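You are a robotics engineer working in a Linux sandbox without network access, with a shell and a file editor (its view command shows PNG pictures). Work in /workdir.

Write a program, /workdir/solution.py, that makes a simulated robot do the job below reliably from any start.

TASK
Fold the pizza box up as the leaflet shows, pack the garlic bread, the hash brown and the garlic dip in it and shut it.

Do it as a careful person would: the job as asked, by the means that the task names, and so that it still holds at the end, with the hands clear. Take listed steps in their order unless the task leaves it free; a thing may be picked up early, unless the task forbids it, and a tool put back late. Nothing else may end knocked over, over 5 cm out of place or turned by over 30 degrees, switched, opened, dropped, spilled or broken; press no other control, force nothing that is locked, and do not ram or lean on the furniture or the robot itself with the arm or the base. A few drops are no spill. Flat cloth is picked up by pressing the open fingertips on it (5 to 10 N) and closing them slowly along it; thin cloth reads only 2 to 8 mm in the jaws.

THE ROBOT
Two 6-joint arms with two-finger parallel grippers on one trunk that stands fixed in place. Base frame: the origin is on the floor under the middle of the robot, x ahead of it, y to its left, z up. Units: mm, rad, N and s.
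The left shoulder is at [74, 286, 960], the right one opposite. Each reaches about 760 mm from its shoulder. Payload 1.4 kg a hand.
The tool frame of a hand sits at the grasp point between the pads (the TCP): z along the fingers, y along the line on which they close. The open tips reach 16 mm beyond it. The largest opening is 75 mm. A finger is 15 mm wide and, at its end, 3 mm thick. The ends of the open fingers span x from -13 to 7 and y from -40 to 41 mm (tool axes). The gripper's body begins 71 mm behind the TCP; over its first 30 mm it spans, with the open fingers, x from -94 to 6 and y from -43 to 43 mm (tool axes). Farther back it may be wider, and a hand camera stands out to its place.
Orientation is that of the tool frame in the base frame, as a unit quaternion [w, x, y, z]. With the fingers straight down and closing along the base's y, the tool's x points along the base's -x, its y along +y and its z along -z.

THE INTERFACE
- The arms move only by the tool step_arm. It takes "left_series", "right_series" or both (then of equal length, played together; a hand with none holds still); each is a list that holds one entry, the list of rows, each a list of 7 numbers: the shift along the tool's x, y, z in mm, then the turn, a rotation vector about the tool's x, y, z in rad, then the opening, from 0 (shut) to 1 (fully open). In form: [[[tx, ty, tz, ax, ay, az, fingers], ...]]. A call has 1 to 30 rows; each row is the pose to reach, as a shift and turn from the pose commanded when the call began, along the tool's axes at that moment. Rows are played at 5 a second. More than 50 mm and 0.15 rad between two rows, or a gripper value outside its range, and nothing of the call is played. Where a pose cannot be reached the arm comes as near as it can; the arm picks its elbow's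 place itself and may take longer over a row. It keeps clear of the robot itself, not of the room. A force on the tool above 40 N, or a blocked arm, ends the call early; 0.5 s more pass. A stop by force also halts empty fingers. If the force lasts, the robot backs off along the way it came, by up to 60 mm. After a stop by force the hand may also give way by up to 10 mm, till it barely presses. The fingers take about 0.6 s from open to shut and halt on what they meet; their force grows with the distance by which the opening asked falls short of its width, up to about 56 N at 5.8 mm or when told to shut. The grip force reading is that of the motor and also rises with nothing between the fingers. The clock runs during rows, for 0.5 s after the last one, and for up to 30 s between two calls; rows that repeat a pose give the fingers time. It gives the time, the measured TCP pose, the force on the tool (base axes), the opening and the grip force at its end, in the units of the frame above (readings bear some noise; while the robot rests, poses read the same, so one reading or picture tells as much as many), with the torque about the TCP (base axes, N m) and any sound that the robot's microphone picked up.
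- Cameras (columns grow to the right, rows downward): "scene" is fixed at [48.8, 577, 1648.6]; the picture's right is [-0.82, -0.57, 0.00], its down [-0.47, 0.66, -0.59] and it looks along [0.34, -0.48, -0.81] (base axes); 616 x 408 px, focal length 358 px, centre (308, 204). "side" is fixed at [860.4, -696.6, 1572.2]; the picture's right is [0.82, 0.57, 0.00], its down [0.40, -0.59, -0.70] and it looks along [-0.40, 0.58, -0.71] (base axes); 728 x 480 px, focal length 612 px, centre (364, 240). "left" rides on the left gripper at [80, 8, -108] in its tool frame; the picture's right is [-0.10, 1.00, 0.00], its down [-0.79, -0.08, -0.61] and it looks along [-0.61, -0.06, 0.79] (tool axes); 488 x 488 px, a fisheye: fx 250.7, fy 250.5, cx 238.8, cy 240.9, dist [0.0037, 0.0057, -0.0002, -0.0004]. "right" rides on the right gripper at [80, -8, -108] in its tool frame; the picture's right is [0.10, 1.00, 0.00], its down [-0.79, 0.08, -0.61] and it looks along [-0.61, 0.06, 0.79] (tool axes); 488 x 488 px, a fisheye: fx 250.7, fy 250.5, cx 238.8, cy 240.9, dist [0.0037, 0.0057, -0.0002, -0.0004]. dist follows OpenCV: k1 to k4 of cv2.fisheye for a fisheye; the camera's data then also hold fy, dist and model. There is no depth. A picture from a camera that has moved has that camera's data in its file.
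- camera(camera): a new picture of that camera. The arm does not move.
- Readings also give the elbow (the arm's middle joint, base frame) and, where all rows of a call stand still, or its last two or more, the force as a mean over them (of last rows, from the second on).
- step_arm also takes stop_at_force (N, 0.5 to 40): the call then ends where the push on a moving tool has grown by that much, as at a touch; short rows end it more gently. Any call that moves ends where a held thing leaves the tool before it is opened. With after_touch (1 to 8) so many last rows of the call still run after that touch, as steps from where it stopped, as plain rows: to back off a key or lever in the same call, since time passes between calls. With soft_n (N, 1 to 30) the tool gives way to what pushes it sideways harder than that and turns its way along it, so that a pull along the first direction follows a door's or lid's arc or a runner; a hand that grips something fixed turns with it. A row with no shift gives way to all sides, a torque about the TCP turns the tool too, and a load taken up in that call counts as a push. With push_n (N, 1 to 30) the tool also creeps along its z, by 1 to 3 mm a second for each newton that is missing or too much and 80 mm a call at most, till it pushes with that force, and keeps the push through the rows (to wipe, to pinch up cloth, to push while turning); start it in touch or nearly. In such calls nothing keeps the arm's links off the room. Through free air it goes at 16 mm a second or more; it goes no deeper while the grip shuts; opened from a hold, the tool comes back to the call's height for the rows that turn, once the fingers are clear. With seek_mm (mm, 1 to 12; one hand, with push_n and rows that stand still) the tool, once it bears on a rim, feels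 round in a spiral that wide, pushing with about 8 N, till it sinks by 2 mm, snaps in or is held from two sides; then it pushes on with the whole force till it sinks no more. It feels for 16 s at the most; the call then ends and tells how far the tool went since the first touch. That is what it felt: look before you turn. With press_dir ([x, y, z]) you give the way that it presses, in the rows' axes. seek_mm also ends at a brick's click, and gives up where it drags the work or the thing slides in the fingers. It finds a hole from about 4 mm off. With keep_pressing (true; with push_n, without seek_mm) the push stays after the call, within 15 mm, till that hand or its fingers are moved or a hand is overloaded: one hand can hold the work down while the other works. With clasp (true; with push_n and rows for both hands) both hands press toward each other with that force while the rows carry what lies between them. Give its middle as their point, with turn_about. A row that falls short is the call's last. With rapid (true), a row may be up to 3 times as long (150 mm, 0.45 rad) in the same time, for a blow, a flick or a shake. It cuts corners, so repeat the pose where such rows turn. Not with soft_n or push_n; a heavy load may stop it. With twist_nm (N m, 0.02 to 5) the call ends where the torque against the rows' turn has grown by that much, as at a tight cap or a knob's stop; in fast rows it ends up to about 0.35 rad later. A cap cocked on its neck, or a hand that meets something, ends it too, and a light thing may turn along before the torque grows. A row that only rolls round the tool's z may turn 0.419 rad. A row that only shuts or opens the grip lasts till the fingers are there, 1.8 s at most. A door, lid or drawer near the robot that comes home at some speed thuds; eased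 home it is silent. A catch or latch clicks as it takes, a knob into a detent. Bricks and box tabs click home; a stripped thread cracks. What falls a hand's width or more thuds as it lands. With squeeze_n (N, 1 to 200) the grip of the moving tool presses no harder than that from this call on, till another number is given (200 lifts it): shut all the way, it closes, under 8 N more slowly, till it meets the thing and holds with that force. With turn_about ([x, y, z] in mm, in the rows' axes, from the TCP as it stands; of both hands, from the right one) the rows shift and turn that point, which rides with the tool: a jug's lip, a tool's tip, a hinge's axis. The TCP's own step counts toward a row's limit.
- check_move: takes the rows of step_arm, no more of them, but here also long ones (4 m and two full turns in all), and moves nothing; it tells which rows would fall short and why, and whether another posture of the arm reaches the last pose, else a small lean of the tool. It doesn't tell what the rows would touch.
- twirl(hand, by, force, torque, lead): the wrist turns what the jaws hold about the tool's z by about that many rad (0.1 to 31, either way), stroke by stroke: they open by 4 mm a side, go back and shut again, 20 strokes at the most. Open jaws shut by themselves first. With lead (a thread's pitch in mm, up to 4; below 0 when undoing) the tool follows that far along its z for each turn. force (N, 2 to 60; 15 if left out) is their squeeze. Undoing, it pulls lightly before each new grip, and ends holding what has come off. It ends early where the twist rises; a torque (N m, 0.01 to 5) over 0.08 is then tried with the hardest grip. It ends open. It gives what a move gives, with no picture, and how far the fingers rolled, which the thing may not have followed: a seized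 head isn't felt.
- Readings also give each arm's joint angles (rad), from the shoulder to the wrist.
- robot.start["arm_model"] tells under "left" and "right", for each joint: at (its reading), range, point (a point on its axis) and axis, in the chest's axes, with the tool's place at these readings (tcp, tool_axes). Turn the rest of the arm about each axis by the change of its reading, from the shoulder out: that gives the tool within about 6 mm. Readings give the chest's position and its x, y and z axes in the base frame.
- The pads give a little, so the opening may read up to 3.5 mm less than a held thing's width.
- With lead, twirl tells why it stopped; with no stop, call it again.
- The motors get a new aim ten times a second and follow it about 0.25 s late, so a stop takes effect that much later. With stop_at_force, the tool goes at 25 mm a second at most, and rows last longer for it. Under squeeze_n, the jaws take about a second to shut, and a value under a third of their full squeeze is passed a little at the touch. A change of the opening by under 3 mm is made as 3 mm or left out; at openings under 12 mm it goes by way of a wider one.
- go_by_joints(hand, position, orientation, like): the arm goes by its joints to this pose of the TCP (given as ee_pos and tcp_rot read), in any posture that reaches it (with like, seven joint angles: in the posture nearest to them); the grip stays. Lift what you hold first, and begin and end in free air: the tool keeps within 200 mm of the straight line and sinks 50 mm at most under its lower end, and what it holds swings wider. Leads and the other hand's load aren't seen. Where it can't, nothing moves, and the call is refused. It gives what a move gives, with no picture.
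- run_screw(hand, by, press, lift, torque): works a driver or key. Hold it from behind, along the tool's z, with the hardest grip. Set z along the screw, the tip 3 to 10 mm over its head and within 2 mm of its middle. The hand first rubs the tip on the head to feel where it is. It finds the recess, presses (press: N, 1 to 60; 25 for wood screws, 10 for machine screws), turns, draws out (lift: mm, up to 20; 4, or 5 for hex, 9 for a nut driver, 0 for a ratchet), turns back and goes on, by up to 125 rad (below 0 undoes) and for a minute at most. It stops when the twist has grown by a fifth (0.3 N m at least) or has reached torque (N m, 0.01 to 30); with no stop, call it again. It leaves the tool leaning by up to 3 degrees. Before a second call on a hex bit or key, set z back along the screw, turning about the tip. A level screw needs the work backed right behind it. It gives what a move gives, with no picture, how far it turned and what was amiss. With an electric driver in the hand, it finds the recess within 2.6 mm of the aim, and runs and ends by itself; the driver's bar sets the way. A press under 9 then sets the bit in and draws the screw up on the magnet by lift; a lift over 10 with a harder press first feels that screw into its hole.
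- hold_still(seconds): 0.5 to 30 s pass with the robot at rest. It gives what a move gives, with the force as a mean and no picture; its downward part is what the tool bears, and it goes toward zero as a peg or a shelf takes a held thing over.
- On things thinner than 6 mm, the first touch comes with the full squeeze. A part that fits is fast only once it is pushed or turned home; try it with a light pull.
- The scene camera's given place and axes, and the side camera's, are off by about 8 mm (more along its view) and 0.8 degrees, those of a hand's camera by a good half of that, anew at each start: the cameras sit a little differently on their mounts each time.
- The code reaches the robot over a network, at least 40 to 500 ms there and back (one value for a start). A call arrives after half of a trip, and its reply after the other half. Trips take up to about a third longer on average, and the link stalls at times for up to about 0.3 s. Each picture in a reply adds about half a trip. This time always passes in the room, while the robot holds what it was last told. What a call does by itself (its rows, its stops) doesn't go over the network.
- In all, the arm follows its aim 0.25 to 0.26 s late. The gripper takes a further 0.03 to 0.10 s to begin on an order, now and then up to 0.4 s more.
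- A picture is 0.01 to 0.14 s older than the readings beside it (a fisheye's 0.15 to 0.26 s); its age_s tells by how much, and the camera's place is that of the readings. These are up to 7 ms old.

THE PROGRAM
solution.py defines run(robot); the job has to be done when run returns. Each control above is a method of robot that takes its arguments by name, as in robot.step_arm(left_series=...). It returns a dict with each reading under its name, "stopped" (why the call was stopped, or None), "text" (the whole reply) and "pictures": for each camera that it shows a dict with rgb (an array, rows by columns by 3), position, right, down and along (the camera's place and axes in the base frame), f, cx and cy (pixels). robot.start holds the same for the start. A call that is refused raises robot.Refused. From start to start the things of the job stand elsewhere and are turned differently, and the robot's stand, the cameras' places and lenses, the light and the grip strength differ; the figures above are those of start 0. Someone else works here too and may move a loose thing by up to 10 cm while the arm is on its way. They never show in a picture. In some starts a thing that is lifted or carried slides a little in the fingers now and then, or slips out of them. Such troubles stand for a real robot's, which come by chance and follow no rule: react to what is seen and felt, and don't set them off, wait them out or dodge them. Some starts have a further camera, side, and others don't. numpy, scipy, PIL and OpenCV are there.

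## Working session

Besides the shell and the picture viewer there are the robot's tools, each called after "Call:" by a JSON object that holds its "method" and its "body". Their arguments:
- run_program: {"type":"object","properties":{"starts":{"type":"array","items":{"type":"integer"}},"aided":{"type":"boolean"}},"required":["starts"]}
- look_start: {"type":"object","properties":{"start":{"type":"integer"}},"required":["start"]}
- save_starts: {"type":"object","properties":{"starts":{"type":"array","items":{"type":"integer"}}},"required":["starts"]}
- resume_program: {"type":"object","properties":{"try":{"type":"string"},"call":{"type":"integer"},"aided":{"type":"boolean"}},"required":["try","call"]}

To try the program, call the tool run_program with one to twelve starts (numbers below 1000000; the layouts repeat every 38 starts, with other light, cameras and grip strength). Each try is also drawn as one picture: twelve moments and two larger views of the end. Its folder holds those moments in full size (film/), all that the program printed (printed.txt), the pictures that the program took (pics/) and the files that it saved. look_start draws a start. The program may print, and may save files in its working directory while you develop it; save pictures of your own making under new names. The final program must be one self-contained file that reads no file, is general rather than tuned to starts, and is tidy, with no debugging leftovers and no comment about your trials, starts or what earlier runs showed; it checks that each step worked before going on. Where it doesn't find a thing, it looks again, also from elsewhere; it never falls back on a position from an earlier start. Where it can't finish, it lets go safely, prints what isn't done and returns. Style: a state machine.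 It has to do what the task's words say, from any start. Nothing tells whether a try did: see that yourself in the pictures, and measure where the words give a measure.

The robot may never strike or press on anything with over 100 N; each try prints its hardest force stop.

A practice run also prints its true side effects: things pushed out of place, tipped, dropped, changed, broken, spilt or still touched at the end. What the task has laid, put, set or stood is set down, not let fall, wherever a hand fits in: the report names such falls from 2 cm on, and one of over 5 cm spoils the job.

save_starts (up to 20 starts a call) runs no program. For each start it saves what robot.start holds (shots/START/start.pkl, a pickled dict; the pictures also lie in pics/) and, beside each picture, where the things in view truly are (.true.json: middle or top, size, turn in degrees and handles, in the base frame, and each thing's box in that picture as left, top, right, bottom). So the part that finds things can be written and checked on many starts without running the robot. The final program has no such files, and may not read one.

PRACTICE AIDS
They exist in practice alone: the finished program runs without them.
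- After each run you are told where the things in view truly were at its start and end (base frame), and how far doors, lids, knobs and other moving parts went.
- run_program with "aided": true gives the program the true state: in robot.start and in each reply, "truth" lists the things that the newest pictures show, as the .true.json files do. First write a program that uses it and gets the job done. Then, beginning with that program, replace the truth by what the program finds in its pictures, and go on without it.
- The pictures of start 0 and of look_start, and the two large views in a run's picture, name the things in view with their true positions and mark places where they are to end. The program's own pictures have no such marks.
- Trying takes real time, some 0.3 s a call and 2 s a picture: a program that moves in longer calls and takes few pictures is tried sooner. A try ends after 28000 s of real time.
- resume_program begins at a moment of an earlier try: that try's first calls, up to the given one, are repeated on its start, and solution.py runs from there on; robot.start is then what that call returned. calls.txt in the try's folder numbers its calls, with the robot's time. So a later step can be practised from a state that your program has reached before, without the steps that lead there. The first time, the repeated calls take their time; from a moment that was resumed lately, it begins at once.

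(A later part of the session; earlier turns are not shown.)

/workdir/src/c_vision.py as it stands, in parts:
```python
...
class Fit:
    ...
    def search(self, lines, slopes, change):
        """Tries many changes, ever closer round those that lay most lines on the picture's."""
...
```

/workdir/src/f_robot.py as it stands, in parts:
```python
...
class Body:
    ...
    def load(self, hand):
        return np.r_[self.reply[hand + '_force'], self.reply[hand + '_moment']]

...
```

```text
Giving up: cannot pack the garlic dip.  Not done: pack the garlic dip, shut the lid.

start 3067: the program ran to its end; ended at 1184 s after 427 calls; force stops 0; side effects: order hash on the floor; order hash was dropped, not set down; hash brown was let fall 81 cm into its place; picture: runs/081_start3067/film.png
truly, at the start (base frame, mm): pizza box middle [491.0, 102.0, 741.0], turned 24.0 degrees; garlic bread middle [591.0, -237.0, 760.0], turned -64.0 degrees; pizza box inside top [490.0, 103.0, 743.0], turned 24.0 degrees; hash brown middle [504.0, -262.0, 759.0], turned -74.0 degrees; garlic dip middle [435.0, -311.0, 764.0], turned -56.0 degrees; pizza box left side middle [376.0, 51.0, 741.0], turned to 0.0 degrees (shut 90.0, open 0.0); pizza box left back ear middle [324.0, 170.0, 741.0], turned to 0.0 degrees (shut 90.0, open 0.0); pizza box left front ear middle [429.0, -70.0, 741.0], turned to -0.0 degrees (shut 90.0, open 0.0); pizza box back wall middle [439.0, 221.0, 741.0], turned to -0.0 degrees (shut 90.0, open 0.0); pizza box left lid wing middle [281.0, 293.0, 741.0], turned to 0.0 degrees (shut 90.0, open 0.0); pizza box front wall middle [543.0, -18.0, 741.0], turned to -0.0 degrees (shut 90.0, open 0.0); pizza box wall top middle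 [554.0, -43.0, 741.0], turned to 0.0 degrees (shut 90.0, open 0.0); pizza box lid middle [388.0, 336.0, 741.0], turned to 0.0 degrees (shut 90.0, open 0.0); pizza box inner wall middle [565.0, -68.0, 741.0], turned to 0.0 degrees (shut 90.0, open 0.0); pizza box right side middle [606.0, 152.0, 741.0], turned to 0.0 degrees (shut 90.0, open 0.0); pizza box right back ear middle [554.0, 271.0, 741.0], turned to 0.0 degrees (shut 90.0, open 0.0)
truly, at the end (base frame, mm): pizza box middle [367.0, 116.0, 741.0], turned -16.0 degrees; garlic bread middle [410.0, 107.0, 753.0], turned 60.0 degrees; pizza box inside top [368.0, 118.0, 743.0], turned -16.0 degrees; garlic dip middle [435.0, -311.0, 764.0], turned -56.0 degrees; pizza box left lid wing middle [338.0, 365.0, 832.0], turned to 92.5 degrees (shut 90.0, open 0.0); pizza box lid flap middle [455.0, 425.0, 881.0], turned to 77.7 degrees (shut 90.0, open 0.0); pizza box lid middle [432.0, 344.0, 814.0], turned to -1.5 degrees (shut 90.0, open 0.0); pizza box left back ear middle [324.0, 237.0, 766.0], turned to 87.4 degrees (shut 90.0, open 0.0); pizza box right lid wing middle [523.0, 312.0, 832.0], turned to 91.4 degrees (shut 90.0, open 0.0); pizza box back wall middle [402.0, 239.0, 754.0], turned to 30.1 degrees (shut 90.0, open 0.0); order board middle [513.0, -269.0, 745.0], turned -68.0 degrees; pizza box left side middle [270.0, 144.0, 766.0], turned to 89.8 degrees (shut 90.0, open 0.0); pizza box right back ear middle [468.0, 198.0, 766.0], turned to 84.3 degrees (shut 90.0, open 0.0)
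truly, parts that move: pizza box left side turns from 90 (shut) to 0 (open) degrees: 0 at the start, 0 to 133.2 on the way, 89.8 at the end; pizza box left back ear turns from 90 (shut) to 0 (open) degrees: 0 at the start, -0.3 to 148.6 on the way, 87.4 at the end; pizza box left front ear turns from 90 (shut) to 0 (open) degrees: -0 at the start, -0 to 149.4 on the way, 89.6 at the end; pizza box back wall turns from 90 (shut) to 0 (open) degrees: -0 at the start, -0.4 to 85.7 on the way, 30.1 at the end; pizza box left lid wing turns from 90 (shut) to 0 (open) degrees: 0 at the start, 0 to 154.9 on the way, 92.5 at the end; pizza box front wall turns from 90 (shut) to 0 (open) degrees: -0 at the start, -1.9 to 90.5 on the way, 89.4 at the end; pizza box wall top turns from 90 (shut) to 0 (open) degrees: 0 at the start, 0 to 97.4 on the way, 92.7 at the end; pizza box lid turns from 90 (shut) to 0 (open) degrees: 0 at the start, -2.1 to 0.4 on the way, -1.5 at the end
pack the garlic bread: the right hand does not hold the garlic bread (opening 0 mm)
pack the hash brown: the right hand does not hold the hash brown (opening 0 mm)
pack the hash brown: the hash brown cannot be found
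pack the hash brown: the hash brown cannot be found
pack the hash brown: the hash brown cannot be found
pack the hash brown: the hash brown cannot be found
pack the hash brown: the hash brown cannot be found
Giving up: cannot pack the hash brown.  Not done: pack the hash brown, pack the garlic dip, shut the lid.

start 3068: the program ran to its end; ended at 1004 s after 396 calls; force stops 0; side effects: none; picture: runs/081_start3068/film.png
truly, at the start (base frame, mm): pizza box middle [475.0, 183.0, 741.0], turned -19.0 degrees; garlic bread middle [474.0, -193.0, 760.0], turned 86.0 degrees; pizza box inside top [475.0, 185.0, 743.0], turned -19.0 degrees; hash brown middle [562.0, -216.0, 759.0], turned 76.0 degrees; garlic dip middle [647.0, -207.0, 764.0], turned 94.0 degrees; pizza box left front ear middle [313.0, 98.0, 741.0], turned to 0.0 degrees (shut 90.0, open 0.0); pizza box left side middle [356.0, 224.0, 741.0], turned to 0.0 degrees (shut 90.0, open 0.0); pizza box front wall middle [433.0, 60.0, 741.0], turned to -0.0 degrees (shut 90.0, open 0.0); pizza box wall top middle [424.0, 34.0, 741.0], turned to -0.0 degrees (shut 90.0, open 0.0); pizza box inner wall middle [415.0, 8.0, 741.0], turned to 0.0 degrees (shut 90.0, open 0.0); pizza box left back ear middle [398.0, 347.0, 741.0], turned to 0.0 degrees (shut 90.0, open 0.0); pizza box right front ear middle [551.0, 18.0, 741.0], turned to -0.0 degrees (shut 90.0, open 0.0); pizza box right side middle [594.0, 143.0, 741.0], turned to 0.0 degrees (shut 90.0, open 0.0); pizza box back wall middle [517.0, 307.0, 741.0], turned to -0.0 degrees (shut 90.0, open 0.0); pizza box right back ear middle [636.0, 266.0, 741.0], turned to 0.0 degrees (shut 90.0, open 0.0)
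truly, at the end (base frame, mm): pizza box middle [372.0, 141.0, 741.0], turned -7.0 degrees; garlic bread middle [414.0, 134.0, 753.0], turned 82.0 degrees; pizza box inside top [372.0, 143.0, 743.0], turned -7.0 degrees; hash brown middle [331.0, 131.0, 752.0], turned -106.0 degrees; garlic dip middle [647.0, -207.0, 764.0], turned 94.0 degrees; pizza box left lid wing middle [306.0, 385.0, 829.0], turned to 92.4 degrees (shut 90.0, open 0.0); pizza box lid flap middle [413.0, 463.0, 875.0], turned to 77.5 degrees (shut 90.0, open 0.0); pizza box lid middle [402.0, 379.0, 810.0], turned to -1.6 degrees (shut 90.0, open 0.0); pizza box right lid wing middle [497.0, 361.0, 829.0], turned to 90.9 degrees (shut 90.0, open 0.0); pizza box left back ear middle [311.0, 254.0, 766.0], turned to 87.1 degrees (shut 90.0, open 0.0); pizza box back wall middle [388.0, 268.0, 753.0], turned to 28.6 degrees (shut 90.0, open 0.0); pizza box left side middle [271.0, 154.0, 766.0], turned to 89.7 degrees (shut 90.0, open 0.0); pizza box right back ear middle [459.0, 236.0, 766.0], turned to 86.4 degrees (shut 90.0, open 0.0); order board middle [559.0, -205.0, 745.0], turned 82.0 degrees
truly, parts that move: pizza box left front ear turns from 90 (shut) to 0 (open) degrees: 0 at the start, 0 to 149.7 on the way, 89.6 at the end; pizza box left side turns from 90 (shut) to 0 (open) degrees: 0 at the start, 0 to 133.8 on the way, 89.7 at the end; pizza box front wall turns from 90 (shut) to 0 (open) degrees: -0 at the start, -2.4 to 90.5 on the way, 89.4 at the end; pizza box wall top turns from 90 (shut) to 0 (open) degrees: -0 at the start, -0 to 97.2 on the way, 93 at the end; pizza box inner wall turns from 90 (shut) to 0 (open) degrees: 0 at the start, 0 to 110.2 on the way, 86.2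 at the end; pizza box left back ear turns from 90 (shut) to 0 (open) degrees: 0 at the start, -0.7 to 148.2 on the way, 87.1 at the end; pizza box right front ear turns from 90 (shut) to 0 (open) degrees: -0 at the start, -34.3 to 143.5 on the way, 89.6 at the end; pizza box right side turns from 90 (shut) to 0 (open) degrees: 0 at the start, -0.1 to 149.3 on the way, 89.7 at the end
pack the garlic bread: the right hand does not hold the garlic bread (opening 0 mm)
pack the hash brown: the hash brown has moved
pack the garlic dip: there is no room for the hands
pack the garlic dip: there is no room for the hands
pack the garlic dip: there is no room for the hands
pack the garlic dip: there is no room for the hands
pack the garlic dip: there is no room for the hands
pack the garlic dip: there is no room for the hands
Giving up: cannot pack the garlic dip.  Not done: pack the garlic dip, shut the lid.

start 3069: the program ran to its end; ended at 1154 s after 394 calls; force stops 0; side effects: none; picture: runs/081_start3069/film.png
truly, at the start (base frame, mm): pizza box middle [346.0, 89.0, 741.0], turned 28.0 degrees; garlic bread middle [550.0, -336.0, 760.0], turned -100.0 degrees; pizza box inside top [345.0, 91.0, 743.0], turned 28.0 degrees; hash brown middle [465.0, -305.0, 759.0], turned -110.0 degrees; garlic dip middle [380.0, -303.0, 764.0], turned -92.0 degrees; pizza box left side middle [235.0, 30.0, 741.0], turned to 0.0 degrees (shut 90.0, open 0.0); pizza box left back ear middle [174.0, 145.0, 741.0], turned to 0.0 degrees (shut 90.0, open 0.0); pizza box back wall middle [284.0, 205.0, 741.0], turned to -0.0 degrees (shut 90.0, open 0.0); pizza box left front ear middle [297.0, -87.0, 741.0], turned to -0.0 degrees (shut 90.0, open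 0.0); pizza box front wall middle [407.0, -26.0, 741.0], turned to -0.0 degrees (shut 90.0, open 0.0); pizza box wall top middle [420.0, -51.0, 741.0], turned to 0.0 degrees (shut 90.0, open 0.0); pizza box right side middle [457.0, 148.0, 741.0], turned to 0.0 degrees (shut 90.0, open 0.0); pizza box inner wall middle [433.0, -74.0, 741.0], turned to 0.0 degrees (shut 90.0, open 0.0); pizza box right back ear middle [395.0, 263.0, 741.0], turned to 0.0 degrees (shut 90.0, open 0.0); pizza box right front ear middle [519.0, 31.0, 741.0], turned to 0.0 degrees (shut 90.0, open 0.0); pizza box left lid wing middle [122.0, 264.0, 741.0], turned to 0.0 degrees (shut 90.0, open 0.0)
truly, at the end (base frame, mm): pizza box middle [383.0, 126.0, 741.0], turned -16.0 degrees; garlic bread middle [425.0, 119.0, 753.0], turned -107.0 degrees; pizza box inside top [384.0, 128.0, 743.0], turned -16.0 degrees; hash brown middle [354.0, 178.0, 752.0], turned 75.0 degrees; garlic dip middle [333.0, 97.0, 757.0], turned 2.0 degrees; order board middle [467.0, -316.0, 745.0], turned -104.0 degrees; pizza box left back ear middle [340.0, 246.0, 766.0], turned to 89.4 degrees (shut 90.0, open 0.0); pizza box back wall middle [412.0, 230.0, 766.0], turned to 87.5 degrees (shut 90.0, open 0.0); pizza box left lid wing middle [292.0, 157.0, 767.0], turned to 92.0 degrees (shut 90.0, open 0.0); pizza box left side middle [285.0, 154.0, 766.0], turned to 89.8 degrees (shut 90.0, open 0.0); pizza box right back ear middle [483.0, 206.0, 766.0], turned to 89.4 degrees (shut 90.0, open 0.0); pizza box lid middle [385.0, 133.0, 786.0], turned to 94.4 degrees (shut 90.0, open 0.0)
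truly, parts that move: pizza box left side turns from 90 (shut) to 0 (open) degrees: 0 at the start, -0.1 to 133.7 on the way, 89.8 at the end; pizza box left back ear turns from 90 (shut) to 0 (open) degrees: 0 at the start, -0.4 to 147.6 on the way, 89.4 at the end; pizza box back wall turns from 90 (shut) to 0 (open) degrees: -0 at the start, -0.6 to 90.5 on the way, 87.5 at the end; pizza box left front ear turns from 90 (shut) to 0 (open) degrees: -0 at the start, -0 to 149 on the way, 89.6 at the end; pizza box front wall turns from 90 (shut) to 0 (open) degrees: -0 at the start, -1.5 to 90.5 on the way, 89.4 at the end; pizza box wall top turns from 90 (shut) to 0 (open) degrees: 0 at the start, 0 to 98 on the way, 93.3 at the end; pizza box right side turns from 90 (shut) to 0 (open) degrees: 0 at the start, -0.1 to 147.2 on the way, 89.7 at the end; pizza box inner wall turns from 90 (shut) to 0 (open) degrees: 0 at the start, 0 to 110.4 on the way, 85.9 at the end
pack the garlic bread: the right hand does not hold the garlic bread (opening 0 mm)
pack the hash brown: the right hand does not hold the hash brown (opening 0 mm)
shut the lid: injected
The box is folded, packed and shut.

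start 3071: the program ran to its end; ended at 1047 s after 394 calls; force stops 0; side effects: none; picture: runs/081_start3071/film.png
truly, at the start (base frame, mm): pizza box middle [441.0, 148.0, 741.0], turned -34.0 degrees; garlic bread middle [511.0, -385.0, 760.0], turned 175.0 degrees; pizza box inside top [442.0, 149.0, 743.0], turned -34.0 degrees; hash brown middle [535.0, -298.0, 759.0], turned 165.0 degrees; garlic dip middle [528.0, -213.0, 764.0], turned -177.0 degrees; pizza box left front ear middle [263.0, 108.0, 741.0], turned to -0.0 degrees (shut 90.0, open 0.0); pizza box inner wall middle [337.0, -6.0, 741.0], turned to 0.0 degrees (shut 90.0, open 0.0); pizza box wall top middle [352.0, 17.0, 741.0], turned to 0.0 degrees (shut 90.0, open 0.0); pizza box front wall middle [368.0, 39.0, 741.0], turned to -0.0 degrees (shut 90.0, open 0.0); pizza box left side middle [337.0, 218.0, 741.0], turned to 0.0 degrees (shut 90.0, open 0.0); pizza box right front ear middle [471.0, -32.0, 741.0], turned to -0.0 degrees (shut 90.0, open 0.0); pizza box right side middle [545.0, 77.0, 741.0], turned to 0.0 degrees (shut 90.0, open 0.0); pizza box left back ear middle [410.0, 326.0, 741.0], turned to 0.0 degrees (shut 90.0, open 0.0); pizza box back wall middle [514.0, 256.0, 741.0], turned to -0.0 degrees (shut 90.0, open 0.0); pizza box right back ear middle [618.0, 185.0, 741.0], turned to 0.0 degrees (shut 90.0, open 0.0); order board middle [524.0, -301.0, 745.0], turned 171.0 degrees
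truly, at the end (base frame, mm): pizza box middle [367.0, 119.0, 741.0], turned -15.0 degrees; garlic bread middle [408.0, 113.0, 753.0], turned -107.0 degrees; pizza box inside top [368.0, 120.0, 743.0], turned -15.0 degrees; hash brown middle [339.0, 177.0, 752.0], turned 75.0 degrees; garlic dip middle [316.0, 91.0, 757.0], turned -82.0 degrees; pizza box left lid wing middle [328.0, 344.0, 853.0], turned to 91.9 degrees (shut 90.0, open 0.0); pizza box lid flap middle [440.0, 387.0, 928.0], turned to 73.3 degrees (shut 90.0, open 0.0); pizza box lid middle [424.0, 330.0, 838.0], turned to 19.4 degrees (shut 90.0, open 0.0); pizza box left back ear middle [322.0, 238.0, 765.0], turned to 88.6 degrees (shut 90.0, open 0.0); pizza box right lid wing middle [514.0, 294.0, 853.0], turned to 91.4 degrees (shut 90.0, open 0.0); pizza box back wall middle [401.0, 242.0, 753.0], turned to 27.4 degrees (shut 90.0, open 0.0); order board middle [524.0, -301.0, 745.0], turned 171.0 degrees; pizza box left side middle [269.0, 145.0, 766.0], turned to 90.0 degrees (shut 90.0, open 0.0); pizza box right back ear middle [466.0, 200.0, 765.0], turned to 86.8 degrees (shut 90.0, open 0.0)
truly, parts that move: pizza box left front ear turns from 90 (shut) to 0 (open) degrees: -0 at the start, -0 to 148.4 on the way, 89.6 at the end; pizza box inner wall turns from 90 (shut) to 0 (open) degrees: 0 at the start, 0 to 110.8 on the way, 85.6 at the end; pizza box wall top turns from 90 (shut) to 0 (open) degrees: 0 at the start, 0 to 97.9 on the way, 93.6 at the end; pizza box front wall turns from 90 (shut) to 0 (open) degrees: -0 at the start, -1.3 to 90.5 on the way, 89.4 at the end; pizza box left side turns from 90 (shut) to 0 (open) degrees: 0 at the start, -0.1 to 133.3 on the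 way, 90 at the end; pizza box right front ear turns from 90 (shut) to 0 (open) degrees: -0 at the start, -36 to 146.9 on the way, 89.6 at the end; pizza box right side turns from 90 (shut) to 0 (open) degrees: 0 at the start, -0.2 to 149.7 on the way, 89.9 at the end; pizza box left back ear turns from 90 (shut) to 0 (open) degrees: 0 at the start, 0 to 149.4 on the way, 88.6 at the end
pack the garlic bread: the right hand does not hold the garlic bread (opening 0 mm)
pack the hash brown: the right hand does not hold the hash brown (opening 0 mm)
shut the lid: injected
The box is folded, packed and shut.
```

```bash
cd /workdir; for s in 3052 3071 3050 3057 3058 3069 3047; do echo "#### $s $(grep INJECT runs/081_start$s/log.txt | cut -c1-150)"; sed -n '/== shut the lid/,$p' runs/081_start$s/log.txt | cut -c1-230 | sed -E 's/s-=[0-9]+ fe-=[0-9]+ be-=[0-9]+ //; s/(fe|be|s)[+-]=[0-9]+ //g; s/(front|top|inner)=[0-9]+ //g' | head -32; done
```

```text
#### 3052 INJECT {'garlic bread': np.int64(-135), 'hash brown': np.int64(-125)} [np.str_('half')]
== shut the lid #1 @351 t=968
   plan Shut -1 24  m10 
   look @355 right ok 0.62 145 [-3.2 -9.2 -0.3] 
   width rim 13.6 [0.6 1.  0.2] off [ 0.8 -0.5 -1. ] back=29 flap=77 w-=92 w+=92 box 386 158 -7 0
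   look @365 scene NO 0.77 29 [-3.2 -8.2 -1.3] back 88/44 lid 93/31 flap 86/77
   look @368 left ok 0.76 78 [ -4.8 -14.8   0. ] 
   -> back=82 lid=48 flap=77 w-=92 w+=92 box 386 156 -7 0
== shut the lid #2 @368 t=1012
   plan Shut -1 24  m10 
   look @372 right ok 0.44 105 wide [ -3.3 -10.5  -1. ] back 77/34 lid 51/25
   width rim 13.8 [ 0.8 -0.3  1. ] off [-0.7  0.  -0.1] back=34 lid=25 flap=73 w-=92 w+=92 box 386 157 -6 0
   look @383 right ok 0.64 114 [ -3.4 -12.1   0. ] back 98/40 lid 80/21 flap 88/62 w- 92/87
   -> back=40 lid=21 flap=62 w-=87 w+=92 box 397 199 -6 0
END t=1066 back=30 lid=21 flap=62 w-=87 w+=92 box 397 199 -6 0 [42.1  1.4 13. ] [-42.9  44.8  12. ] [-39.9 -41.4  17. ]
#### 3071 INJECT {'garlic bread': np.int64(-105), 'hash brown': np.int64(-110)} [np.str_('half')]
== shut the lid #1 @359 t=951
   plan Shut -1 24  m10 
   look @363 right ok 0.57 145 [-1.8 -4.7 -0.5] top 88/93
   width rim 13.6 [0.1 0.  0.2] off [-0.3 -1.4 -0.4] back=29 flap=77 w-=92 w+=92 box 367 120 -15 0
   look @373 scene NO 0.43 15 wide [-0.8 -1.7 -0.5] top 88/94 back 88/44 lid 93/30 flap 86/77
   look @376 left ok 0.70 74 [ -3.9 -11.3  -0.1] top 88/94 back 74/44 lid 56/47
   -> back=44 lid=47 flap=77 w-=92 w+=92 box 366 116 -15 0
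== shut the lid #2 @376 t=995
   plan Shut -1 24  m10 
   look @380 right ok 0.43 104 wide [-1.  -4.5 -0.4] top 88/94 back 74/35 lid 56/25
   width rim 14.3 [ 0.6  1.  -0.6] off [-0.4 -1.1  0.6] back=35 lid=25 flap=73 w-=92 w+=91 box 366 119 -14 0
   look @391 right ok 0.67 121 [-1.4 -3.7 -0.2] top 88/94 back 100/34 lid 78/19 flap 87/73
   -> back=34 lid=19 flap=73 w-=92 w+=91 box 367 119 -15 0
END t=1046 back=27 lid=19 flap=73 w-=92 w+=91 box 367 119 -15 0 [41.2  4.8 13. ] [-42.1  48.8  12. ] [-42.  -40.2  17. ]
#### 3050 INJECT {'garlic bread': np.int64(-90), 'hash brown': np.int64(-80)} [np.str_('late')]
== shut the lid #1 @314 t=822
   plan Shut -1 24  m10 
   look @318 right ok 0.62 144 [-1.5 -1.6  0.1] be+ 89/83
   width rim 13.7 [-0.5 -0.5  0.4] off [ 0.7 -1.8 -0.4] back=25 lid=10 flap=76 w-=92 w+=91 box 370 146 -15 0
   look @328 scene ok 0.81 159 [-1.1  0.4  0.3] 
   -> back=87 lid=86 flap=90 w-=92 w+=91 box 371 148 -15 0
== shut the lid #2 @328 t=859
   plan Shut -1 24  m10 
   look @331 left ok 0.79 114 [-0.2 -0.5 -0.5] 
   look @337 scene ok 0.81 150 [-0.3 -0.7  0. ] 
   -> back=89 lid=88 flap=91 w-=92 w+=91 box 371 147 -15 0
END t=897 back=89 lid=88 flap=91 w-=92 w+=91 box 371 147 -15 0 [46.1 28.9 13. ] [-42.7 -57.   12. ] [-39.1  45.4  17. ]
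#### 3057 INJECT {'garlic bread': np.int64(-90), 'hash brown': np.int64(-80)} [np.str_('ajar')]
== shut the lid #1 @370 t=1097
   plan Shut -1 24  m10 
   look @374 right ok 0.58 142 [ 6.1 -2.7  0.2] 
   width rim 14.0 [-0.1  0.2  1.1] off [ 1.1 -1.  -0.2] back=30 flap=78 w-=92 w+=91 box 379 148 -8 0
   look @385 scene ok 0.63 61 [ 5.1 -4.  -0.5] 
   -> back=87 lid=90 flap=89 w-=92 w+=91 box 379 150 -9 0
END t=1139 back=87 lid=90 flap=89 w-=92 w+=91 box 379 150 -9 0 [ 35.1 -49.1  13. ] [-42.2 -59.3  12. ] [-40.9  47.2  17. ]
#### 3058 INJECT {'garlic bread': np.int64(-120), 'hash brown': np.int64(-125)} [np.str_('ajar')]
== shut the lid #1 @359 t=936
   plan Shut -1 24  m10 
   look @363 right ok 0.62 159 [ 9.8 -5.  -0.1] lid 4/-2
   width rim 13.8 [ 0.2 -0.3  0.4] off [ 1.1 -0.6 -0.5] back=28 flap=77 w-=91 w+=91 box 374 152 -7 0
   look @374 scene ok 0.78 165 [ 9.6 -8.5 -0.3] 
   -> back=87 lid=91 flap=88 w-=91 w+=91 box 374 159 -8 0
END t=976 back=87 lid=91 flap=88 w-=91 w+=91 box 374 159 -8 0 [41.3  0.8 13. ] [-39.9  46.9  12. ] [-43.1 -38.4  17. ]
#### 3069 INJECT {'garlic bread': np.int64(-120), 'hash brown': np.int64(-110)} [np.str_('late')]
== shut the lid #1 @370 t=1070
   plan Shut -1 24  m10 
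   look @374 right ok 0.63 155 [-13.6  -3.9  -0.4] 
   width rim 13.4 [0.3 0.3 0.2] off [-0.2 -2.1 -1.2] back=30 flap=78 w-=92 w+=92 box 382 122 -15 0
   look @384 scene ok 0.80 151 [-13.   -0.2   0.9] 
   -> back=87 lid=86 flap=90 w-=92 w+=92 box 383 126 -16 0
== shut the lid #2 @384 t=1109
   plan Shut -1 24  m10 
   look @387 left ok 0.74 117 [-12.   -0.8   0.5] 
   look @393 scene ok 0.72 161 [-11.9  -1.1   1. ] lid 87/94
   -> back=88 lid=94 flap=85 w-=92 w+=92 box 383 126 -16 0
END t=1148 back=88 lid=94 flap=85 w-=92 w+=92 box 383 126 -16 0 [42.3  4.8 13. ] [-42.2  42.   12. ] [-40.1 -41.7  17. ]
#### 3047 INJECT {'garlic bread': np.int64(-90), 'hash brown': np.int64(-125)} [np.str_('late')]
== shut the lid #1 @330 t=814
   plan Shut -1 24  m10 
   look @334 right ok 0.60 145 [-5.2  0.3 -0.9] 
   width rim 14.2 [-0.4 -0.5  0. ] off [ 1.3 -1.3  0.6] back=28 flap=77 w-=92 w+=91 box 389 148 -19 0
   look @344 scene ok 0.76 160 [-2.2  3.2 -0.4] 
   -> back=86 lid=83 flap=87 w-=92 w+=91 box 389 148 -19 0
== shut the lid #2 @344 t=849
   plan Shut -1 24  m10 
   look @347 left ok 0.78 119 [-2.4  1.5 -1. ] 
     @348 left 5 rows w0.0 F [-1.1  8.6 30.4] back=91 lid=78 flap=93 w-=92 w+=91 box 392 139 -19 0
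   look @353 scene ok 0.56 190 [-3.3  5.7 -0.4] flap 72/77
   look @354 scene ok 0.61 209 [-3.1  5.2 -0.4] flap 72/77
   -> back=50 lid=46 flap=77 w-=92 w+=91 box 392 136 -19 0
== shut the lid #3 @354 t=886
   plan Shut -1 24  m10 
   look @357 right ok 0.56 130 [-5.3  2.  -0.7] 
   width rim 14.2 [ 1.  -0.3  1.6] off [ 0.5 -0.7  0.4] back=50 lid=46 flap=77 w-=92 w+=91 box 392 138 -19 0
   look @367 scene ok 0.66 223 [-3.9  3.6 -0.6] flap 72/77
   -> back=51 lid=47 flap=77 w-=90 w+=91 box 390 132 -18 0
== shut the lid #4 @367 t=921
   plan Shut -1 24  m10 
   look @370 right ok 0.60 136 [-5.   1.4 -0.8] 
   width rim 14.2 [-0.4 -0.5  1.1] off [0.8 0.4 1.7] back=49 lid=47 flap=77 w-=90 w+=91 box 391 135 -18 0
   look @380 scene ok 0.69 213 [-2.4  2.3 -0.3] flap 57/78
   -> back=32 lid=41 flap=78 w-=90 w+=90 box 383 129 -14 0
== fold the flap #2 @380 t=951
   plan FoldFlap NONE 109s
   FAIL there is no room for the hands | back=32 lid=41 flap=78 w-=90 w+=90 box 383 129 -14 0
   look @383 left ok 0.80 58 [-4.3 -1.8 -0.3] back 27/32 lid 46/41 flap 57/78
   -> back=32 lid=41 flap=78 w-=90 w+=90 box 383 129 -14 0
== fold the flap #3 @383 t=984
   plan FoldFlap NONE 106s
```

```bash
cd /workdir && for s in 3045 3047 3050 3051 3052 3057 3058 3061 3067 3068 3069 3071; do echo "$s $(grep INJECT runs/081_start$s/log.txt | sed -E 's/np\.[a-z0-9_]+//g; s/INJECT//; s/garlic //; s/ brown//') $(grep DROPPED runs/081_start$s/log.txt | tr -s ' ' | tr '\n' ' ')"; done
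python3 - <<'P'
import pickle,glob,numpy as np,re
for f in sorted(glob.glob('/workdir/runs/0[67]*/log.pkl')):
    try: D=pickle.load(open(f,'rb'))
    except Exception: continue
    L=D['log']
    for i,e in enumerate(L):
        if e['state'].startswith('pack') and e['name']=='step_arm' and 'held thing left' in (e['reply'].get('stopped') or ''):
            name=e['state'][9:]; n=len(e['kw']['right_series'][0]); row=re.search(r'row (\d+)',e['reply']['stopped']).group(1)
            later=[x for x in L[i+1:i+12] if x['name']=='camera']
            t=later[-1]['true'][name]; b=later[-1]['true']['pizza box']; a=np.radians(b['yaw']); d=np.array(t['centre'][:2])-b['centre'][:2]
            t=later[min(1,len(later)-1)]['true'][name]; d=np.array(t['centre'][:2])-b['centre'][:2]
            print(f.split('/')[-2],name,'row',row,'of',n,'uv',np.round([d[0]*np.cos(a)+d[1]*np.sin(a),-d[0]*np.sin(a)+d[1]*np.cos(a)]),'z',t['centre'][2],'tilt',t.get('tilt'))
P
```

```text
3045  {'bread': (-120), 'hash': (-80)} [('half')]  DROPPED [ 43.1 -125. 43. ] 56  DROPPED [-42.6 -71.7 36. ] 43 
3047  {'bread': (-90), 'hash': (-125)} [('late')]  DROPPED [ 40.9 -85.6 47. ] 58  DROPPED [ -46.4 -132.2 35. ] 50 
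3050  {'bread': (-90), 'hash': (-80)} [('late')]  DROPPED [ 40.4 -81.3 44. ] 52  DROPPED [-42.9 -75.7 37. ] 47 
3051  {'bread': (-105), 'hash': (-110)} [('ajar')]  DROPPED [ 44.9 -102.3 63. ] 4  DROPPED [ 241. -193. -731.] 180 
3052  {'bread': (-135), 'hash': (-125)} [('half')]  DROPPED [ 42.7 -159. 10. ] 0  DROPPED [ -40.5 -138. 33. ] 45 
3057  {'bread': (-90), 'hash': (-80)} [('ajar')]  DROPPED [ 33.7 -52.8 13. ] 0  DROPPED [-43. -74.7 37. ] 47 
3058  {'bread': (-120), 'hash': (-125)} [('ajar')]  DROPPED [ 44.7 -158.7 10. ] 0  DROPPED [ -44.5 -138.5 33. ] 45 
3061  {'bread': (-120), 'hash': (-95)} [('late')]  DROPPED [ 47.3 -157.1 10. ] 0  DROPPED [-41.8 -21.6 12. ] 180 
3067  {'bread': (-105), 'hash': (-125)} [('half')]  DROPPED [ 50.7 -155. 10. ] 0  DROPPED [-136.9 -153.7 -731. ] 0 
3068  {'bread': (-120), 'hash': (-95)} [('half')]  DROPPED [ 44.8 -159.7 10. ] 0  DROPPED [-41.7 -78.7 41. ] 67 
3069  {'bread': (-120), 'hash': (-110)} [('late')]  DROPPED [ 41. -160.9 10. ] 0  DROPPED [ -44. -183.6 9. ] 180 
3071  {'bread': (-105), 'hash': (-110)} [('half')]  DROPPED [ 40.4 -154.8 10. ] 0  DROPPED [ -44.3 -178.5 9. ] 180 Traceback (most recent call last):
  File "<stdin>", line 7, in <module>
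KeyError: 'state'
```

```bash
cd /workdir && python3 - <<'P'
import pickle,glob,numpy as np,re
for f in sorted(glob.glob('/workdir/runs/0[67]*/log.pkl')):
    try: D=pickle.load(open(f,'rb'))
    except Exception: continue
    L=D['log']
    for i,e in enumerate(L):
        if e.get('state','').startswith('pack') and e['name']=='step_arm' and 'held thing left' in (e['reply'].get('stopped') or ''):
            name=e['state'][9:]; n=len(e['kw']['right_series'][0]); row=re.search(r'row (\d+)',e['reply']['stopped']).group(1)
            later=[x for x in L[i+1:i+12] if x['name']=='camera']
            b=later[-1]['true']['pizza box']; a=np.radians(b['yaw'])
            t=later[0]['true'][name]; d=np.array(t['centre'][:2])-b['centre'][:2]
            print(f.split('/')[-2],name,'row',row,'of',n,'uv',np.round([d[0]*np.cos(a)+d[1]*np.sin(a),-d[0]*np.sin(a)+d[1]*np.cos(a)]),'z',t['centre'][2],'tilt',t.get('tilt'))
P
for s in 3045 3051 3067; do echo "### $s"; sed -n '/== pack the garlic bread/,$p' runs/081_start$s/log.txt | sed -E 's/(fe|be|s|w)[+-]=[0-9]+ //g; s/(front|top|inner|flap|back|lid)=-?[0-9]+ //g' | grep -v '^   look' | cut -c1-130 | head -24; done
```

```text
### 3045
== pack the garlic bread #1 @276 t=735
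   plan Pack 0 22 0 0 90 (42, 5)  m9 
   width garlic bread 43.2 [-0.4 -0.4  1. ] off [ 1.2 -1.4 -1.7] box 369 118 -16 0
   DROPPED [  43.1 -125.    43. ] 56
   width garlic bread 37.1 [ 0.2  0.6 -0.1] off [-0.5 -0.8  1.2] box 369 118 -16 0
   FAIL the right arm stopped: stopped in row 8 (right hand): the held thing left the tool; the commanded pose is now the measured
   -> box 394 259 -7 0
== pack the garlic bread #2 @295 t=784
   plan Pack 0 45 -5 -18 90 (42, 5)  m10 
   width garlic bread 43.2 [-0.4  0.9  0.4] off [-0.2  0.5 -2.6] box 394 259 -7 0
   width garlic bread 39.8 [-1.  -1.8 -0.1] off [ 3.6 -0.2 -2.2] box 394 259 -7 0
   -> box 394 259 -7 0
== pack the hash brown #1 @309 t=819
   plan Pack 0 30 0 0 90 (-42, -40)  m10 
   width hash brown 47.6 [0.9 0.4 0.8] off [ 0.5 -0.8  0.4] box 394 259 -7 0
   DROPPED [-42.6 -71.7  36. ] 43
   width hash brown 0.0 [-2.  -0.5 -0.2] off [-0.5  0.5  0.8] box 394 259 -7 0
   FAIL the right hand does not hold the hash brown (opening 0 mm) | box 394 259 -7 0
   -> box 394 259 -7 0
== pack the hash brown #2 @322 t=859
   FAIL the hash brown cannot be found | box 394 259 -7 0
   -> box 394 259 -7 0
== pack the hash brown #3 @342 t=893
   FAIL the hash brown cannot be found | box 394 259 -7 0
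### 3051
== pack the garlic bread #1 @272 t=777
   plan Pack 0 22 0 0 75 (42, 5)  m10 
   width garlic bread 45.4 [ 0.6 -0.1  0.3] off [ 0.3 -1.4 -0.6] box 370 144 -17 0
   DROPPED [  44.9 -102.3   63. ] 4
   width garlic bread 40.6 [ 0.3  0.  -0.5] off [-0.3 -0.2 -0.1] box 370 144 -17 0
   -> box 370 144 -17 0
== pack the hash brown #1 @285 t=812
   plan Pack 0 30 0 0 90 (-42, 47)  m9 
   width hash brown 47.4 [-1.6 -0.2 -0.8] off [ 1.4  1.2 -1.3] box 370 144 -17 0
   SOUND @291 heard: thud, thud
   DROPPED [ 241. -193. -731.] 180
   width hash brown 0.0 [-0.1  0.1  0.2] off [-1.7 -0.8  0.1] box 370 144 -17 0
   FAIL the right hand does not hold the hash brown (opening 0 mm) | box 370 144 -17 0
   -> box 370 144 -17 0
== pack the hash brown #2 @298 t=851
   FAIL the hash brown cannot be found | box 370 144 -17 0
   -> box 370 144 -17 0
== pack the hash brown #3 @318 t=890
   FAIL the hash brown cannot be found | box 370 144 -17 0
   -> box 370 144 -17 0
== pack the hash brown #4 @338 t=929
   FAIL the hash brown cannot be found | box 370 144 -17 0
   -> box 370 144 -17 0
== pack the hash brown #5 @358 t=968
### 3067
== pack the garlic bread #1 @283 t=843
   plan Pack 0 22 0 0 75 (42, 5)  m10 
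   width garlic bread 43.4 [1.3 0.2 1.2] off [-0.7  1.8 -1.6] box 367 116 -16 0
   DROPPED [  50.7 -155.    10. ] 0
   width garlic bread 0.0 [-1.2  0.1  0. ] off [ 0.   0.3 -1.3] box 367 116 -16 0
   FAIL the right hand does not hold the garlic bread (opening 0 mm) | box 367 116 -16 0
   -> box 367 116 -16 0
== pack the garlic bread #2 @297 t=888
   plan Pack 0 30 0 0 75 (42, 5)  m10 
   width garlic bread 43.7 [ 0.1 -0.9  1.2] off [-0.3  0.  -0.3] box 367 116 -16 0
   width garlic bread 40.6 [-0.7 -1.3 -0.1] off [ 1.7 -0.2 -2. ] box 367 116 -16 0
   -> box 367 116 -16 0
== pack the hash brown #1 @311 t=927
   plan Pack 0 22 0 0 90 (-42, 47)  m10 
   width hash brown 47.4 [0.4 0.4 0.1] off [ 0.  -0.4 -0.6] box 367 116 -16 0
   SOUND @317 heard: thud
   DROPPED [-136.9 -153.7 -731. ] 0
   width hash brown 0.3 [ 0.2 -0.4  0.2] off [0.2 0.  0.3] box 367 116 -16 0
   FAIL the right hand does not hold the hash brown (opening 0 mm) | box 367 116 -16 0
   -> box 367 116 -16 0
== pack the hash brown #2 @324 t=970
   FAIL the hash brown cannot be found | box 367 116 -16 0
   -> box 367 116 -16 0
== pack the hash brown #3 @344 t=1010Traceback (most recent call last):
  File "<stdin>", line 7, in <module>
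AttributeError: 'numpy.ndarray' object has no attribute 'startswith'
```

```bash
cd /workdir && cat src/e_belief.py | sed -n '/def fit/,$p'; sed -n '/^def coloured/,/^def find_food/p' src/h_survey.py; grep -n "def find_pattern" -A28 src/*.py | cut -d- -f2- | cut -c1-140
```

```text
    def fit(self, picture, folds):
        """Fits the box to a picture, beginning at these folds; `accept` then takes the result over."""
        def eye(state=None):
            return inverse(self.box(state)) @ self.camera(picture, state)

        guess = eye()
        slopes = self.slopes(lambda state: shift_between(guess, eye(state), guess[:3, 3]),
                             ['box', picture.camera] + [picture.camera + ' arm'] * (picture.camera in HANDS))
        spread = slopes @ self.covariance @ slopes.T + self.NOISE
        picture.card_warmth = card_warmth(picture, guess, folds)
        fit = Fit(picture, guess, spread, folds, self.doubts)
        gain = self.covariance @ slopes.T @ np.linalg.inv(spread)
        fit.outcome = (self.state + gain @ fit.change[:6],
                       self.covariance - gain @ (spread - fit.covariance[:6, :6]) @ gain.T)
        return fit

    def accept(self, fit):
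        self.state, covariance = fit.outcome
        self.covariance = (covariance + covariance.T) / 2
        self.folds = fit.folds
        self.doubts = {name: max(doubt, np.clip(abs(self.folds[name]) / 4, 0.2, 2.0))
                       for name, doubt in fit.doubts.items()}

    def supposing(self, place):
        """A copy that takes the box to be elsewhere."""
        other = copy.deepcopy(self)
        other.expect_box(place)
        return other
def coloured(picture, hues, least, most=np.inf):
    """1 where a picture has a hue (degrees) and a saturation within these bounds, -1 where it has not."""
    tint = -np.diff(np.log(gaussian_filter(picture.rgb, (0.6, 0.6, 0)) + 12), axis=2)
    greys = tint[(picture.grey > 60) & (np.linalg.norm(tint, axis=2) < 0.2)]
    tint -= np.median(greys, 0) if len(greys) else 0
    hue, saturation = np.degrees(np.arctan2(tint[..., 1], tint[..., 0])) % 360, np.linalg.norm(tint, axis=2)
    within = (hues[0] < hue) & (hue < hues[1]) & (least < saturation) & (saturation < most)
    return gaussian_filter(np.where(within, 1.0, -1.0), 0.7)


def brownness(picture):
    return coloured(picture, (35, 85), 0.14, 0.62)


def find_pattern(views, layers, inside, outside, middle, reach, step=(18, 18, 6)):
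    """The (x, y, yaw) within `reach` of `middle` that lays the points `inside` on the layers, and not those `outside`.

    Also gives how well they agree, from -1 to 1, in the view that shows them best.
    """
    points, step = np.vstack([inside, outside]), np.array(step, float)
    weights = np.r_[np.full(len(inside), 0.5 / len(inside)), np.full(len(outside), -0.5 / len(outside))]
    for _ in range(3):
        xs, ys, yaws = (m + s * np.arange(-(r // s), r // s + 1) for m, r, s in zip(middle, reach, step))
        shifts = lattice(xs, ys, [TABLE])
        scores = np.array([[np.prod(seen(view, layer, shifts[:, None] + points @ turn(Z, yaw).T), 0) @ weights
                            for view, layer in zip(views, layers)] for yaw in yaws])
        turned, moved = np.unravel_index(scores.sum(1).argmax(), (len(yaws), len(shifts)))
        middle, reach, step = [*shifts[moved, :2], yaws[turned]], np.minimum(1.4 * step, reach), step / 3
    return np.array(middle), scores[turned, :, moved].max()


def find_box(view, folds, middle, reach):
    """Looks for the box's silhouette."""
    eye = apply(inverse(placed(middle)), view[1][:3, 3])
    chosen = np.flatnonzero(MARK_FACE <= 0)[::3]
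    rim, axes = mark_places(folds, chosen, 0 * chosen)
    aside = unit(np.cross(np.einsum('nij,nj->ni', axes, MARK_ALONG[chosen]), rim - eye))
    points = np.vstack([rim + k * aside for k in (-14, 14)])
    on_card = np.isfinite(first_hits(panel_poses(folds), eye, points).min(0))
    place, score = find_pattern([view], [brownness(view[0])], points[on_card][::2], points[~on_card], middle, reach)
    return at(*place), score


def find_food(view, food, foot, middle, reach):
src/h_survey.py:29:def find_pattern(views, layers, inside, outside, middle, reach, step=(18, 18, 6)):
30-    """The (x, y, yaw) within `reach` of `middle` that lays the points `inside` on the layers, and not those `outside`.
31-
32-    Also gives how well they agree, from -1 to 1, in the view that shows them best.
33-    """
34-    points, step = np.vstack([inside, outside]), np.array(step, float)
35-    weights = np.r_[np.full(len(inside), 0.5 / len(inside)), np.full(len(outside), -0.5 / len(outside))]
36-    for _ in range(3):
37-        xs, ys, yaws = (m + s * np.arange(-(r // s), r // s + 1) for m, r, s in zip(middle, reach, step))
38-        shifts = lattice(xs, ys, [TABLE])
39-        scores = np.array([[np.prod(seen(view, layer, shifts[:, None] + points @ turn(Z, yaw).T), 0) @ weights
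40-                            for view, layer in zip(views, layers)] for yaw in yaws])
41-        turned, moved = np.unravel_index(scores.sum(1).argmax(), (len(yaws), len(shifts)))
42-        middle, reach, step = [*shifts[moved, :2], yaws[turned]], np.minimum(1.4 * step, reach), step / 3
43-    return np.array(middle), scores[turned, :, moved].max()
44-
45-
46-def find_box(view, folds, middle, reach):
47-    """Looks for the box's silhouette."""
48-    eye = apply(inverse(placed(middle)), view[1][:3, 3])
49-    chosen = np.flatnonzero(MARK_FACE <= 0)[::3]
50-    rim, axes = mark_places(folds, chosen, 0 * chosen)
51-    aside = unit(np.cross(np.einsum('nij,nj->ni', axes, MARK_ALONG[chosen]), rim - eye))
52-    points = np.vstack([rim + k * aside for k in (-14, 14)])
53-    on_card = np.isfinite(first_hits(panel_poses(folds), eye, points).min(0))
54-    place, score = find_pattern([view], [brownness(view[0])], points[on_card][::2], points[~on_card], middle, reach)
55-    return at(*place), score
56-
57-
```

```bash
cd /workdir && python3 - <<'P'
import pickle,glob,numpy as np,re
for f in sorted(glob.glob('/workdir/runs/0[67]*/log.pkl')):
    try: D=pickle.load(open(f,'rb'))
    except Exception: continue
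    L=D['log']
    for i,e in enumerate(L):
        if isinstance(e.get('state'),str) and e['state'].startswith('pack') and e['name']=='step_arm' and 'held thing left' in (e['reply'].get('stopped') or ''):
            name=e['state'][9:]; n=len(e['kw']['right_series'][0]); row=re.search(r'row (\d+)',e['reply']['stopped']).group(1)
            later=[x for x in L[i+1:i+12] if x['name']=='camera']
            b=later[-1]['true']['pizza box']; a=np.radians(b['yaw'])
            t=later[0]['true'][name]; d=np.array(t['centre'][:2])-b['centre'][:2]
            print(f.split('/')[-2],name,'row',row,'of',n,'uv',np.round([d[0]*np.cos(a)+d[1]*np.sin(a),-d[0]*np.sin(a)+d[1]*np.cos(a)]),'z',t['centre'][2],'tilt',t.get('tilt'))
P
ls runs/081_start3045/pics | tail -32 | tr '\n' ' '; dev/lg 081_3045 2>/dev/null | tail -0; python3 dev/calls.py 081_3045 284 290 2>&1 | cut -c1-200 | tail -8
```

```text
069_start41 garlic bread row 5 of 23 uv [ 422. -294.] z 760.0 tilt 0
073_start245 garlic bread row 9 of 20 uv [  42. -314.] z 769.0 tilt 41
073_start332 garlic bread row 7 of 16 uv [ 196. -229.] z 760.0 tilt 0
074_start406 hash brown row 7 of 30 uv [ 265. -358.] z 759.0 tilt 0
076_start449 hash brown row 16 of 30 uv [ 140. -265.] z 755.0 tilt 10
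079_start1067 hash brown row 11 of 28 uv [ 248. -237.] z 759.0 tilt 0
456_right.json 456_right.png 459_right.json 459_right.png 462_right.json 462_right.png 465_right.json 465_right.png 470_left.json 470_left.png 474_right.json 474_right.png 480_left.json 480_left.png 484_right.json 484_right.png 489_left.json 489_left.png 493_right.json 493_right.png 498_left.json 498_left.png 502_right.json 502_right.png 508_left.json 508_left.png 512_right.json 512_right.png 517_left.json 517_left.png 520_scene.json 520_scene.png 284 t759 hold_still  s-=90 s+=90 fe-=90 fe+=90 be-=88 be+=84 front=89 top=93 inner=86 back=29 lid=-1 flap=77 w-=92 w+=92 box 369 118 741 -16.0 0 
285 t0 camera scene s-=90 s+=90 fe-=90 fe+=90 be-=88 be+=84 front=89 top=93 inner=86 back=29 lid=-1 flap=77 w-=92 w+=92 box 369 118 741 -16.0 0 
286 t0 camera right s-=90 s+=90 fe-=90 fe+=90 be-=88 be+=84 front=89 top=93 inner=86 back=29 lid=-1 flap=77 w-=92 w+=92 box 369 118 741 -16.0 0 
287 t763 step_arm  right 15 [409. 114. 780.] w24.5 [-3.  -2.1  1.1] s-=90 s+=90 fe-=90 fe+=90 be-=88 be+=84 front=89 top=93 inner=86 back=29 lid=-2 flap=77 w-=92 w+=92 box 394 259 741 -7.0 0 STOP
288 t766 step_arm  right 10 [403.  89. 833.] w54.1 [ 0.2 -0.1 -0.5] s-=90 s+=90 fe-=90 fe+=90 be-=88 be+=84 front=89 top=93 inner=86 back=29 lid=-2 flap=77 w-=92 w+=92 box 394 259 741 -7.0 0 
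289 t770 step_arm  right 17 [ 249. -397.  998.] w74.8 [ 1.  -0.9  0. ] s-=90 s+=90 fe-=90 fe+=90 be-=88 be+=84 front=89 top=93 inner=86 back=29 lid=-2 flap=77 w-=92 w+=92 box 394 259 741 -7.0 0 
290 t774 step_arm  left 12 [364. 112. 899.] w75.1 [ 0.  -0.5  0.3] s-=90 s+=90 fe-=90 fe+=90 be-=88 be+=84 front=89 top=93 inner=86 back=29 lid=-2 flap=77 w-=92 w+=92 box 394 259 741 -7.0 0 
```

```bash
cd /workdir && ls runs/081_start3052/pics | grep png | tail -6 | tr '\n' ' '; ls runs/081_start3050/pics | grep png | tail -4 | tr '\n' ' '; ls runs/079_start2014/pics | grep png | tail -3 | tr '\n' ' '; sed -n '/^class Fit/,$p' src/c_vision.py; cat dev/t_back.py | head -30
```

```text
404_right.png 414_scene.png 417_left.png 421_right.png 432_right.png 436_scene.png 375_scene.png 378_left.png 384_scene.png 385_scene.png 370_right.png 381_right.png 385_scene.png class Fit:
    """The camera's pose in the box's frame, and the folds, fitted to a picture.

    `spread` is the covariance of the guess, as `shifted` round the camera counts it; `doubts` are those
    of the folds.  Which lines show depends on the folds, so the fit is begun from several guesses.
    """

    ATTEMPTS = 5

    def __init__(self, picture, eye, spread, folds, doubts):
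        self.picture, self.guess, self.given = picture, eye, folds
        self.prior = block_diag(spread, np.diag([doubts[name] ** 2 for name in folds]))
        self.root, self.chance = np.linalg.cholesky(self.prior), np.random.default_rng(0)
        self.change, self.covariance = np.zeros(len(self.prior)), self.prior
        self.score, self.shown, self.found = -np.inf, np.zeros(len(PANELS)), np.zeros(len(PANELS))
        for attempt in range(self.ATTEMPTS):
            self.settle(self.root @ self.chance.normal(size=len(self.root)) if attempt % 2 else self.change)
        self.eye, self.folds = self.state(self.change)
        self.doubts = dict(zip(folds, np.sqrt(np.diag(self.covariance))[6:]))
        self.count, self.share = self.found.sum(), self.found.sum() / max(self.shown.sum(), 1)

    def state(self, change):
        folds = {name: angle + delta for (name, angle), delta in zip(self.given.items(), change[6:])}
        return shifted(self.guess, change, self.guess[:3, 3]), folds

    def offsets(self, lines, change):
        eye, folds = self.state(change)
        places = mark_places(folds, lines.chosen, lines.faces)[0]
        return ((self.picture.project(apply(inverse(eye), places)) - lines.pixels) * lines.normals).sum(1)

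    def settle(self, change):
        """Fits from this change on, and keeps the result if it is the best so far."""
        for reach in (None, 4, 2.5, 2):
            lines = Lines(self.picture, *self.state(change))
            if len(lines.pixels) < 8:
                return
            slopes = np.array([self.offsets(lines, change + 0.01 * e) / 0.01 for e in np.eye(len(change))]).T
            if reach is None:
                change = self.search(lines, slopes, change)
            else:
                change, covariance, agreement = self.refine(lines, slopes, change, reach)
        weights = LINE_WEIGHTS[lines.kinds]
        score = (agreement - 0.3) @ weights - 0.7 * np.square(np.linalg.solve(self.root, change)).sum()
        if score > self.score:
            self.score, self.change, self.covariance = score, change, covariance
            self.shown, self.found = (np.bincount(MARK_PANEL[lines.chosen], part, len(PANELS))
                                      for part in (weights, weights * agreement))

    def search(self, lines, slopes, change):
        """Tries many changes, ever closer round those that lay most lines on the picture's."""
        origin, slopes = slopes @ change, slopes @ self.root
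        reach = int(np.clip(np.percentile(3 * np.linalg.norm(slopes, axis=1) + np.abs(origin), 85), 5, 60))
        value, shifts = lines.evidence(self.picture, reach)
        value = np.maximum(value - 0.15, 0) * LINE_WEIGHTS[lines.kinds][:, None]
        value[:, [0, -1]] = 0
        tries = self.chance.normal(size=(3000, len(change))) * 1.2
        for blur in reach / np.array([7, 9, 12, 16, 24, 40, 60]):
            wide = gaussian_filter(maximum_filter1d(value, 1 + 2 * round(blur), axis=1), (0, blur + 1))
            index = np.rint((tries @ slopes.T - origin - shifts[0]) * 2).astype(int).clip(0, len(shifts) - 1)
            total = wide[np.arange(len(wide)), index].sum(1) - 0.15 * (tries ** 2).sum(1)
            best = tries[np.argsort(-total)[:50]]
            mixed = best[self.chance.integers(50, size=(3, 1200))]
            tries = np.vstack([best, mixed[0] + self.chance.uniform(0.1, 0.7, (1200, 1)) * (mixed[1] - mixed[2])])
        return self.root @ best[0]

    def refine(self, lines, slopes, change, reach):
        """Robust least squares: the new change, its covariance, and how well each line agrees (0 to 1)."""
        found, weight = lines.match(self.picture, reach)
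        stiffness, step = np.linalg.inv(self.prior), np.zeros(len(change))
        for width in (reach, reach / 2, reach / 3, reach / 4, reach / 4):
            trust = weight / (1 + ((slopes @ step - found) / max(width, 0.8)) ** 2) ** 2
            information = slopes.T @ (slopes * trust[:, None]) + stiffness
            step = np.linalg.solve(information, slopes.T @ (trust * found) - stiffness @ change)
        return change + step, np.linalg.inv(information), (weight > 0) / (1 + (slopes @ step - found) ** 4)
exec(open('/workdir/dev/lib.py').read())
def looks(run):
    d=f'/workdir/runs/{run}'; D=pickle.load(open(d+'/log.pkl','rb'))
    chains={k:Chain(D['model'][k],np.array([0,0,960.])) for k in HANDS}
    fs=sorted(glob.glob(d+'/pics/*.png'))
    cams=[e for e in D['log'] if e['name']=='camera']
    fs=[f for f in fs if not os.path.basename(f).startswith('000')]
    assert len(fs)==len(cams),(len(fs),len(cams))
    byn={e['n']:f for e,f in zip(cams,fs)}; st={e['n']:e['state'] for e in cams}
    for L in D['looks']:
        if L['n'] not in byn or L['camera'] not in byn[L['n']]: continue
        def make(L=L):
            p=load(byn[L['n']]); p.camera=L['camera']; p.angles=L['angles']; p.usable=np.unpackbits(L['usable'])[:p.usable.size].reshape(p.usable.shape)
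            b=Belief(chains); b.state=L['state'].copy(); b.covariance=L['cov'].astype(float); b.folds=dict(L['folds']); b.doubts=dict(L['doubts'])
            h=Hands.__new__(Hands); h.belief=b; h.grip=np.eye(4) if L['held'] else None
            return h,p
        yield st[L['n']],L,make
if __name__=='__main__':
  for run in sys.argv[1:]:
    for st,L,make in looks(run):
        if st in('fold the first wing','fold the flap') :
            out=[]
            for db,dl in((-12,6),(12,-6)):
              for wide in(0,1):
                h,p=make(); b=h.belief; f={'back':b.folds['back']+db,'lid':b.folds['lid']+dl}; b.expect_folds(f,6 if wide else 2)
                ok=h.recognise(p,[{'back':f['back']+o} for o in(-10,10)] if wide else ())
                out.append('%s %3.0f %3.0f'%('ok' if ok else 'NO',b.folds['back']-L['true']['back'],b.folds['lid']-L['true']['lid']))
            print(run[-3:],L['n'],st[9:],L['camera'],'%.2f'%L['share'],' | '.join(out))
```

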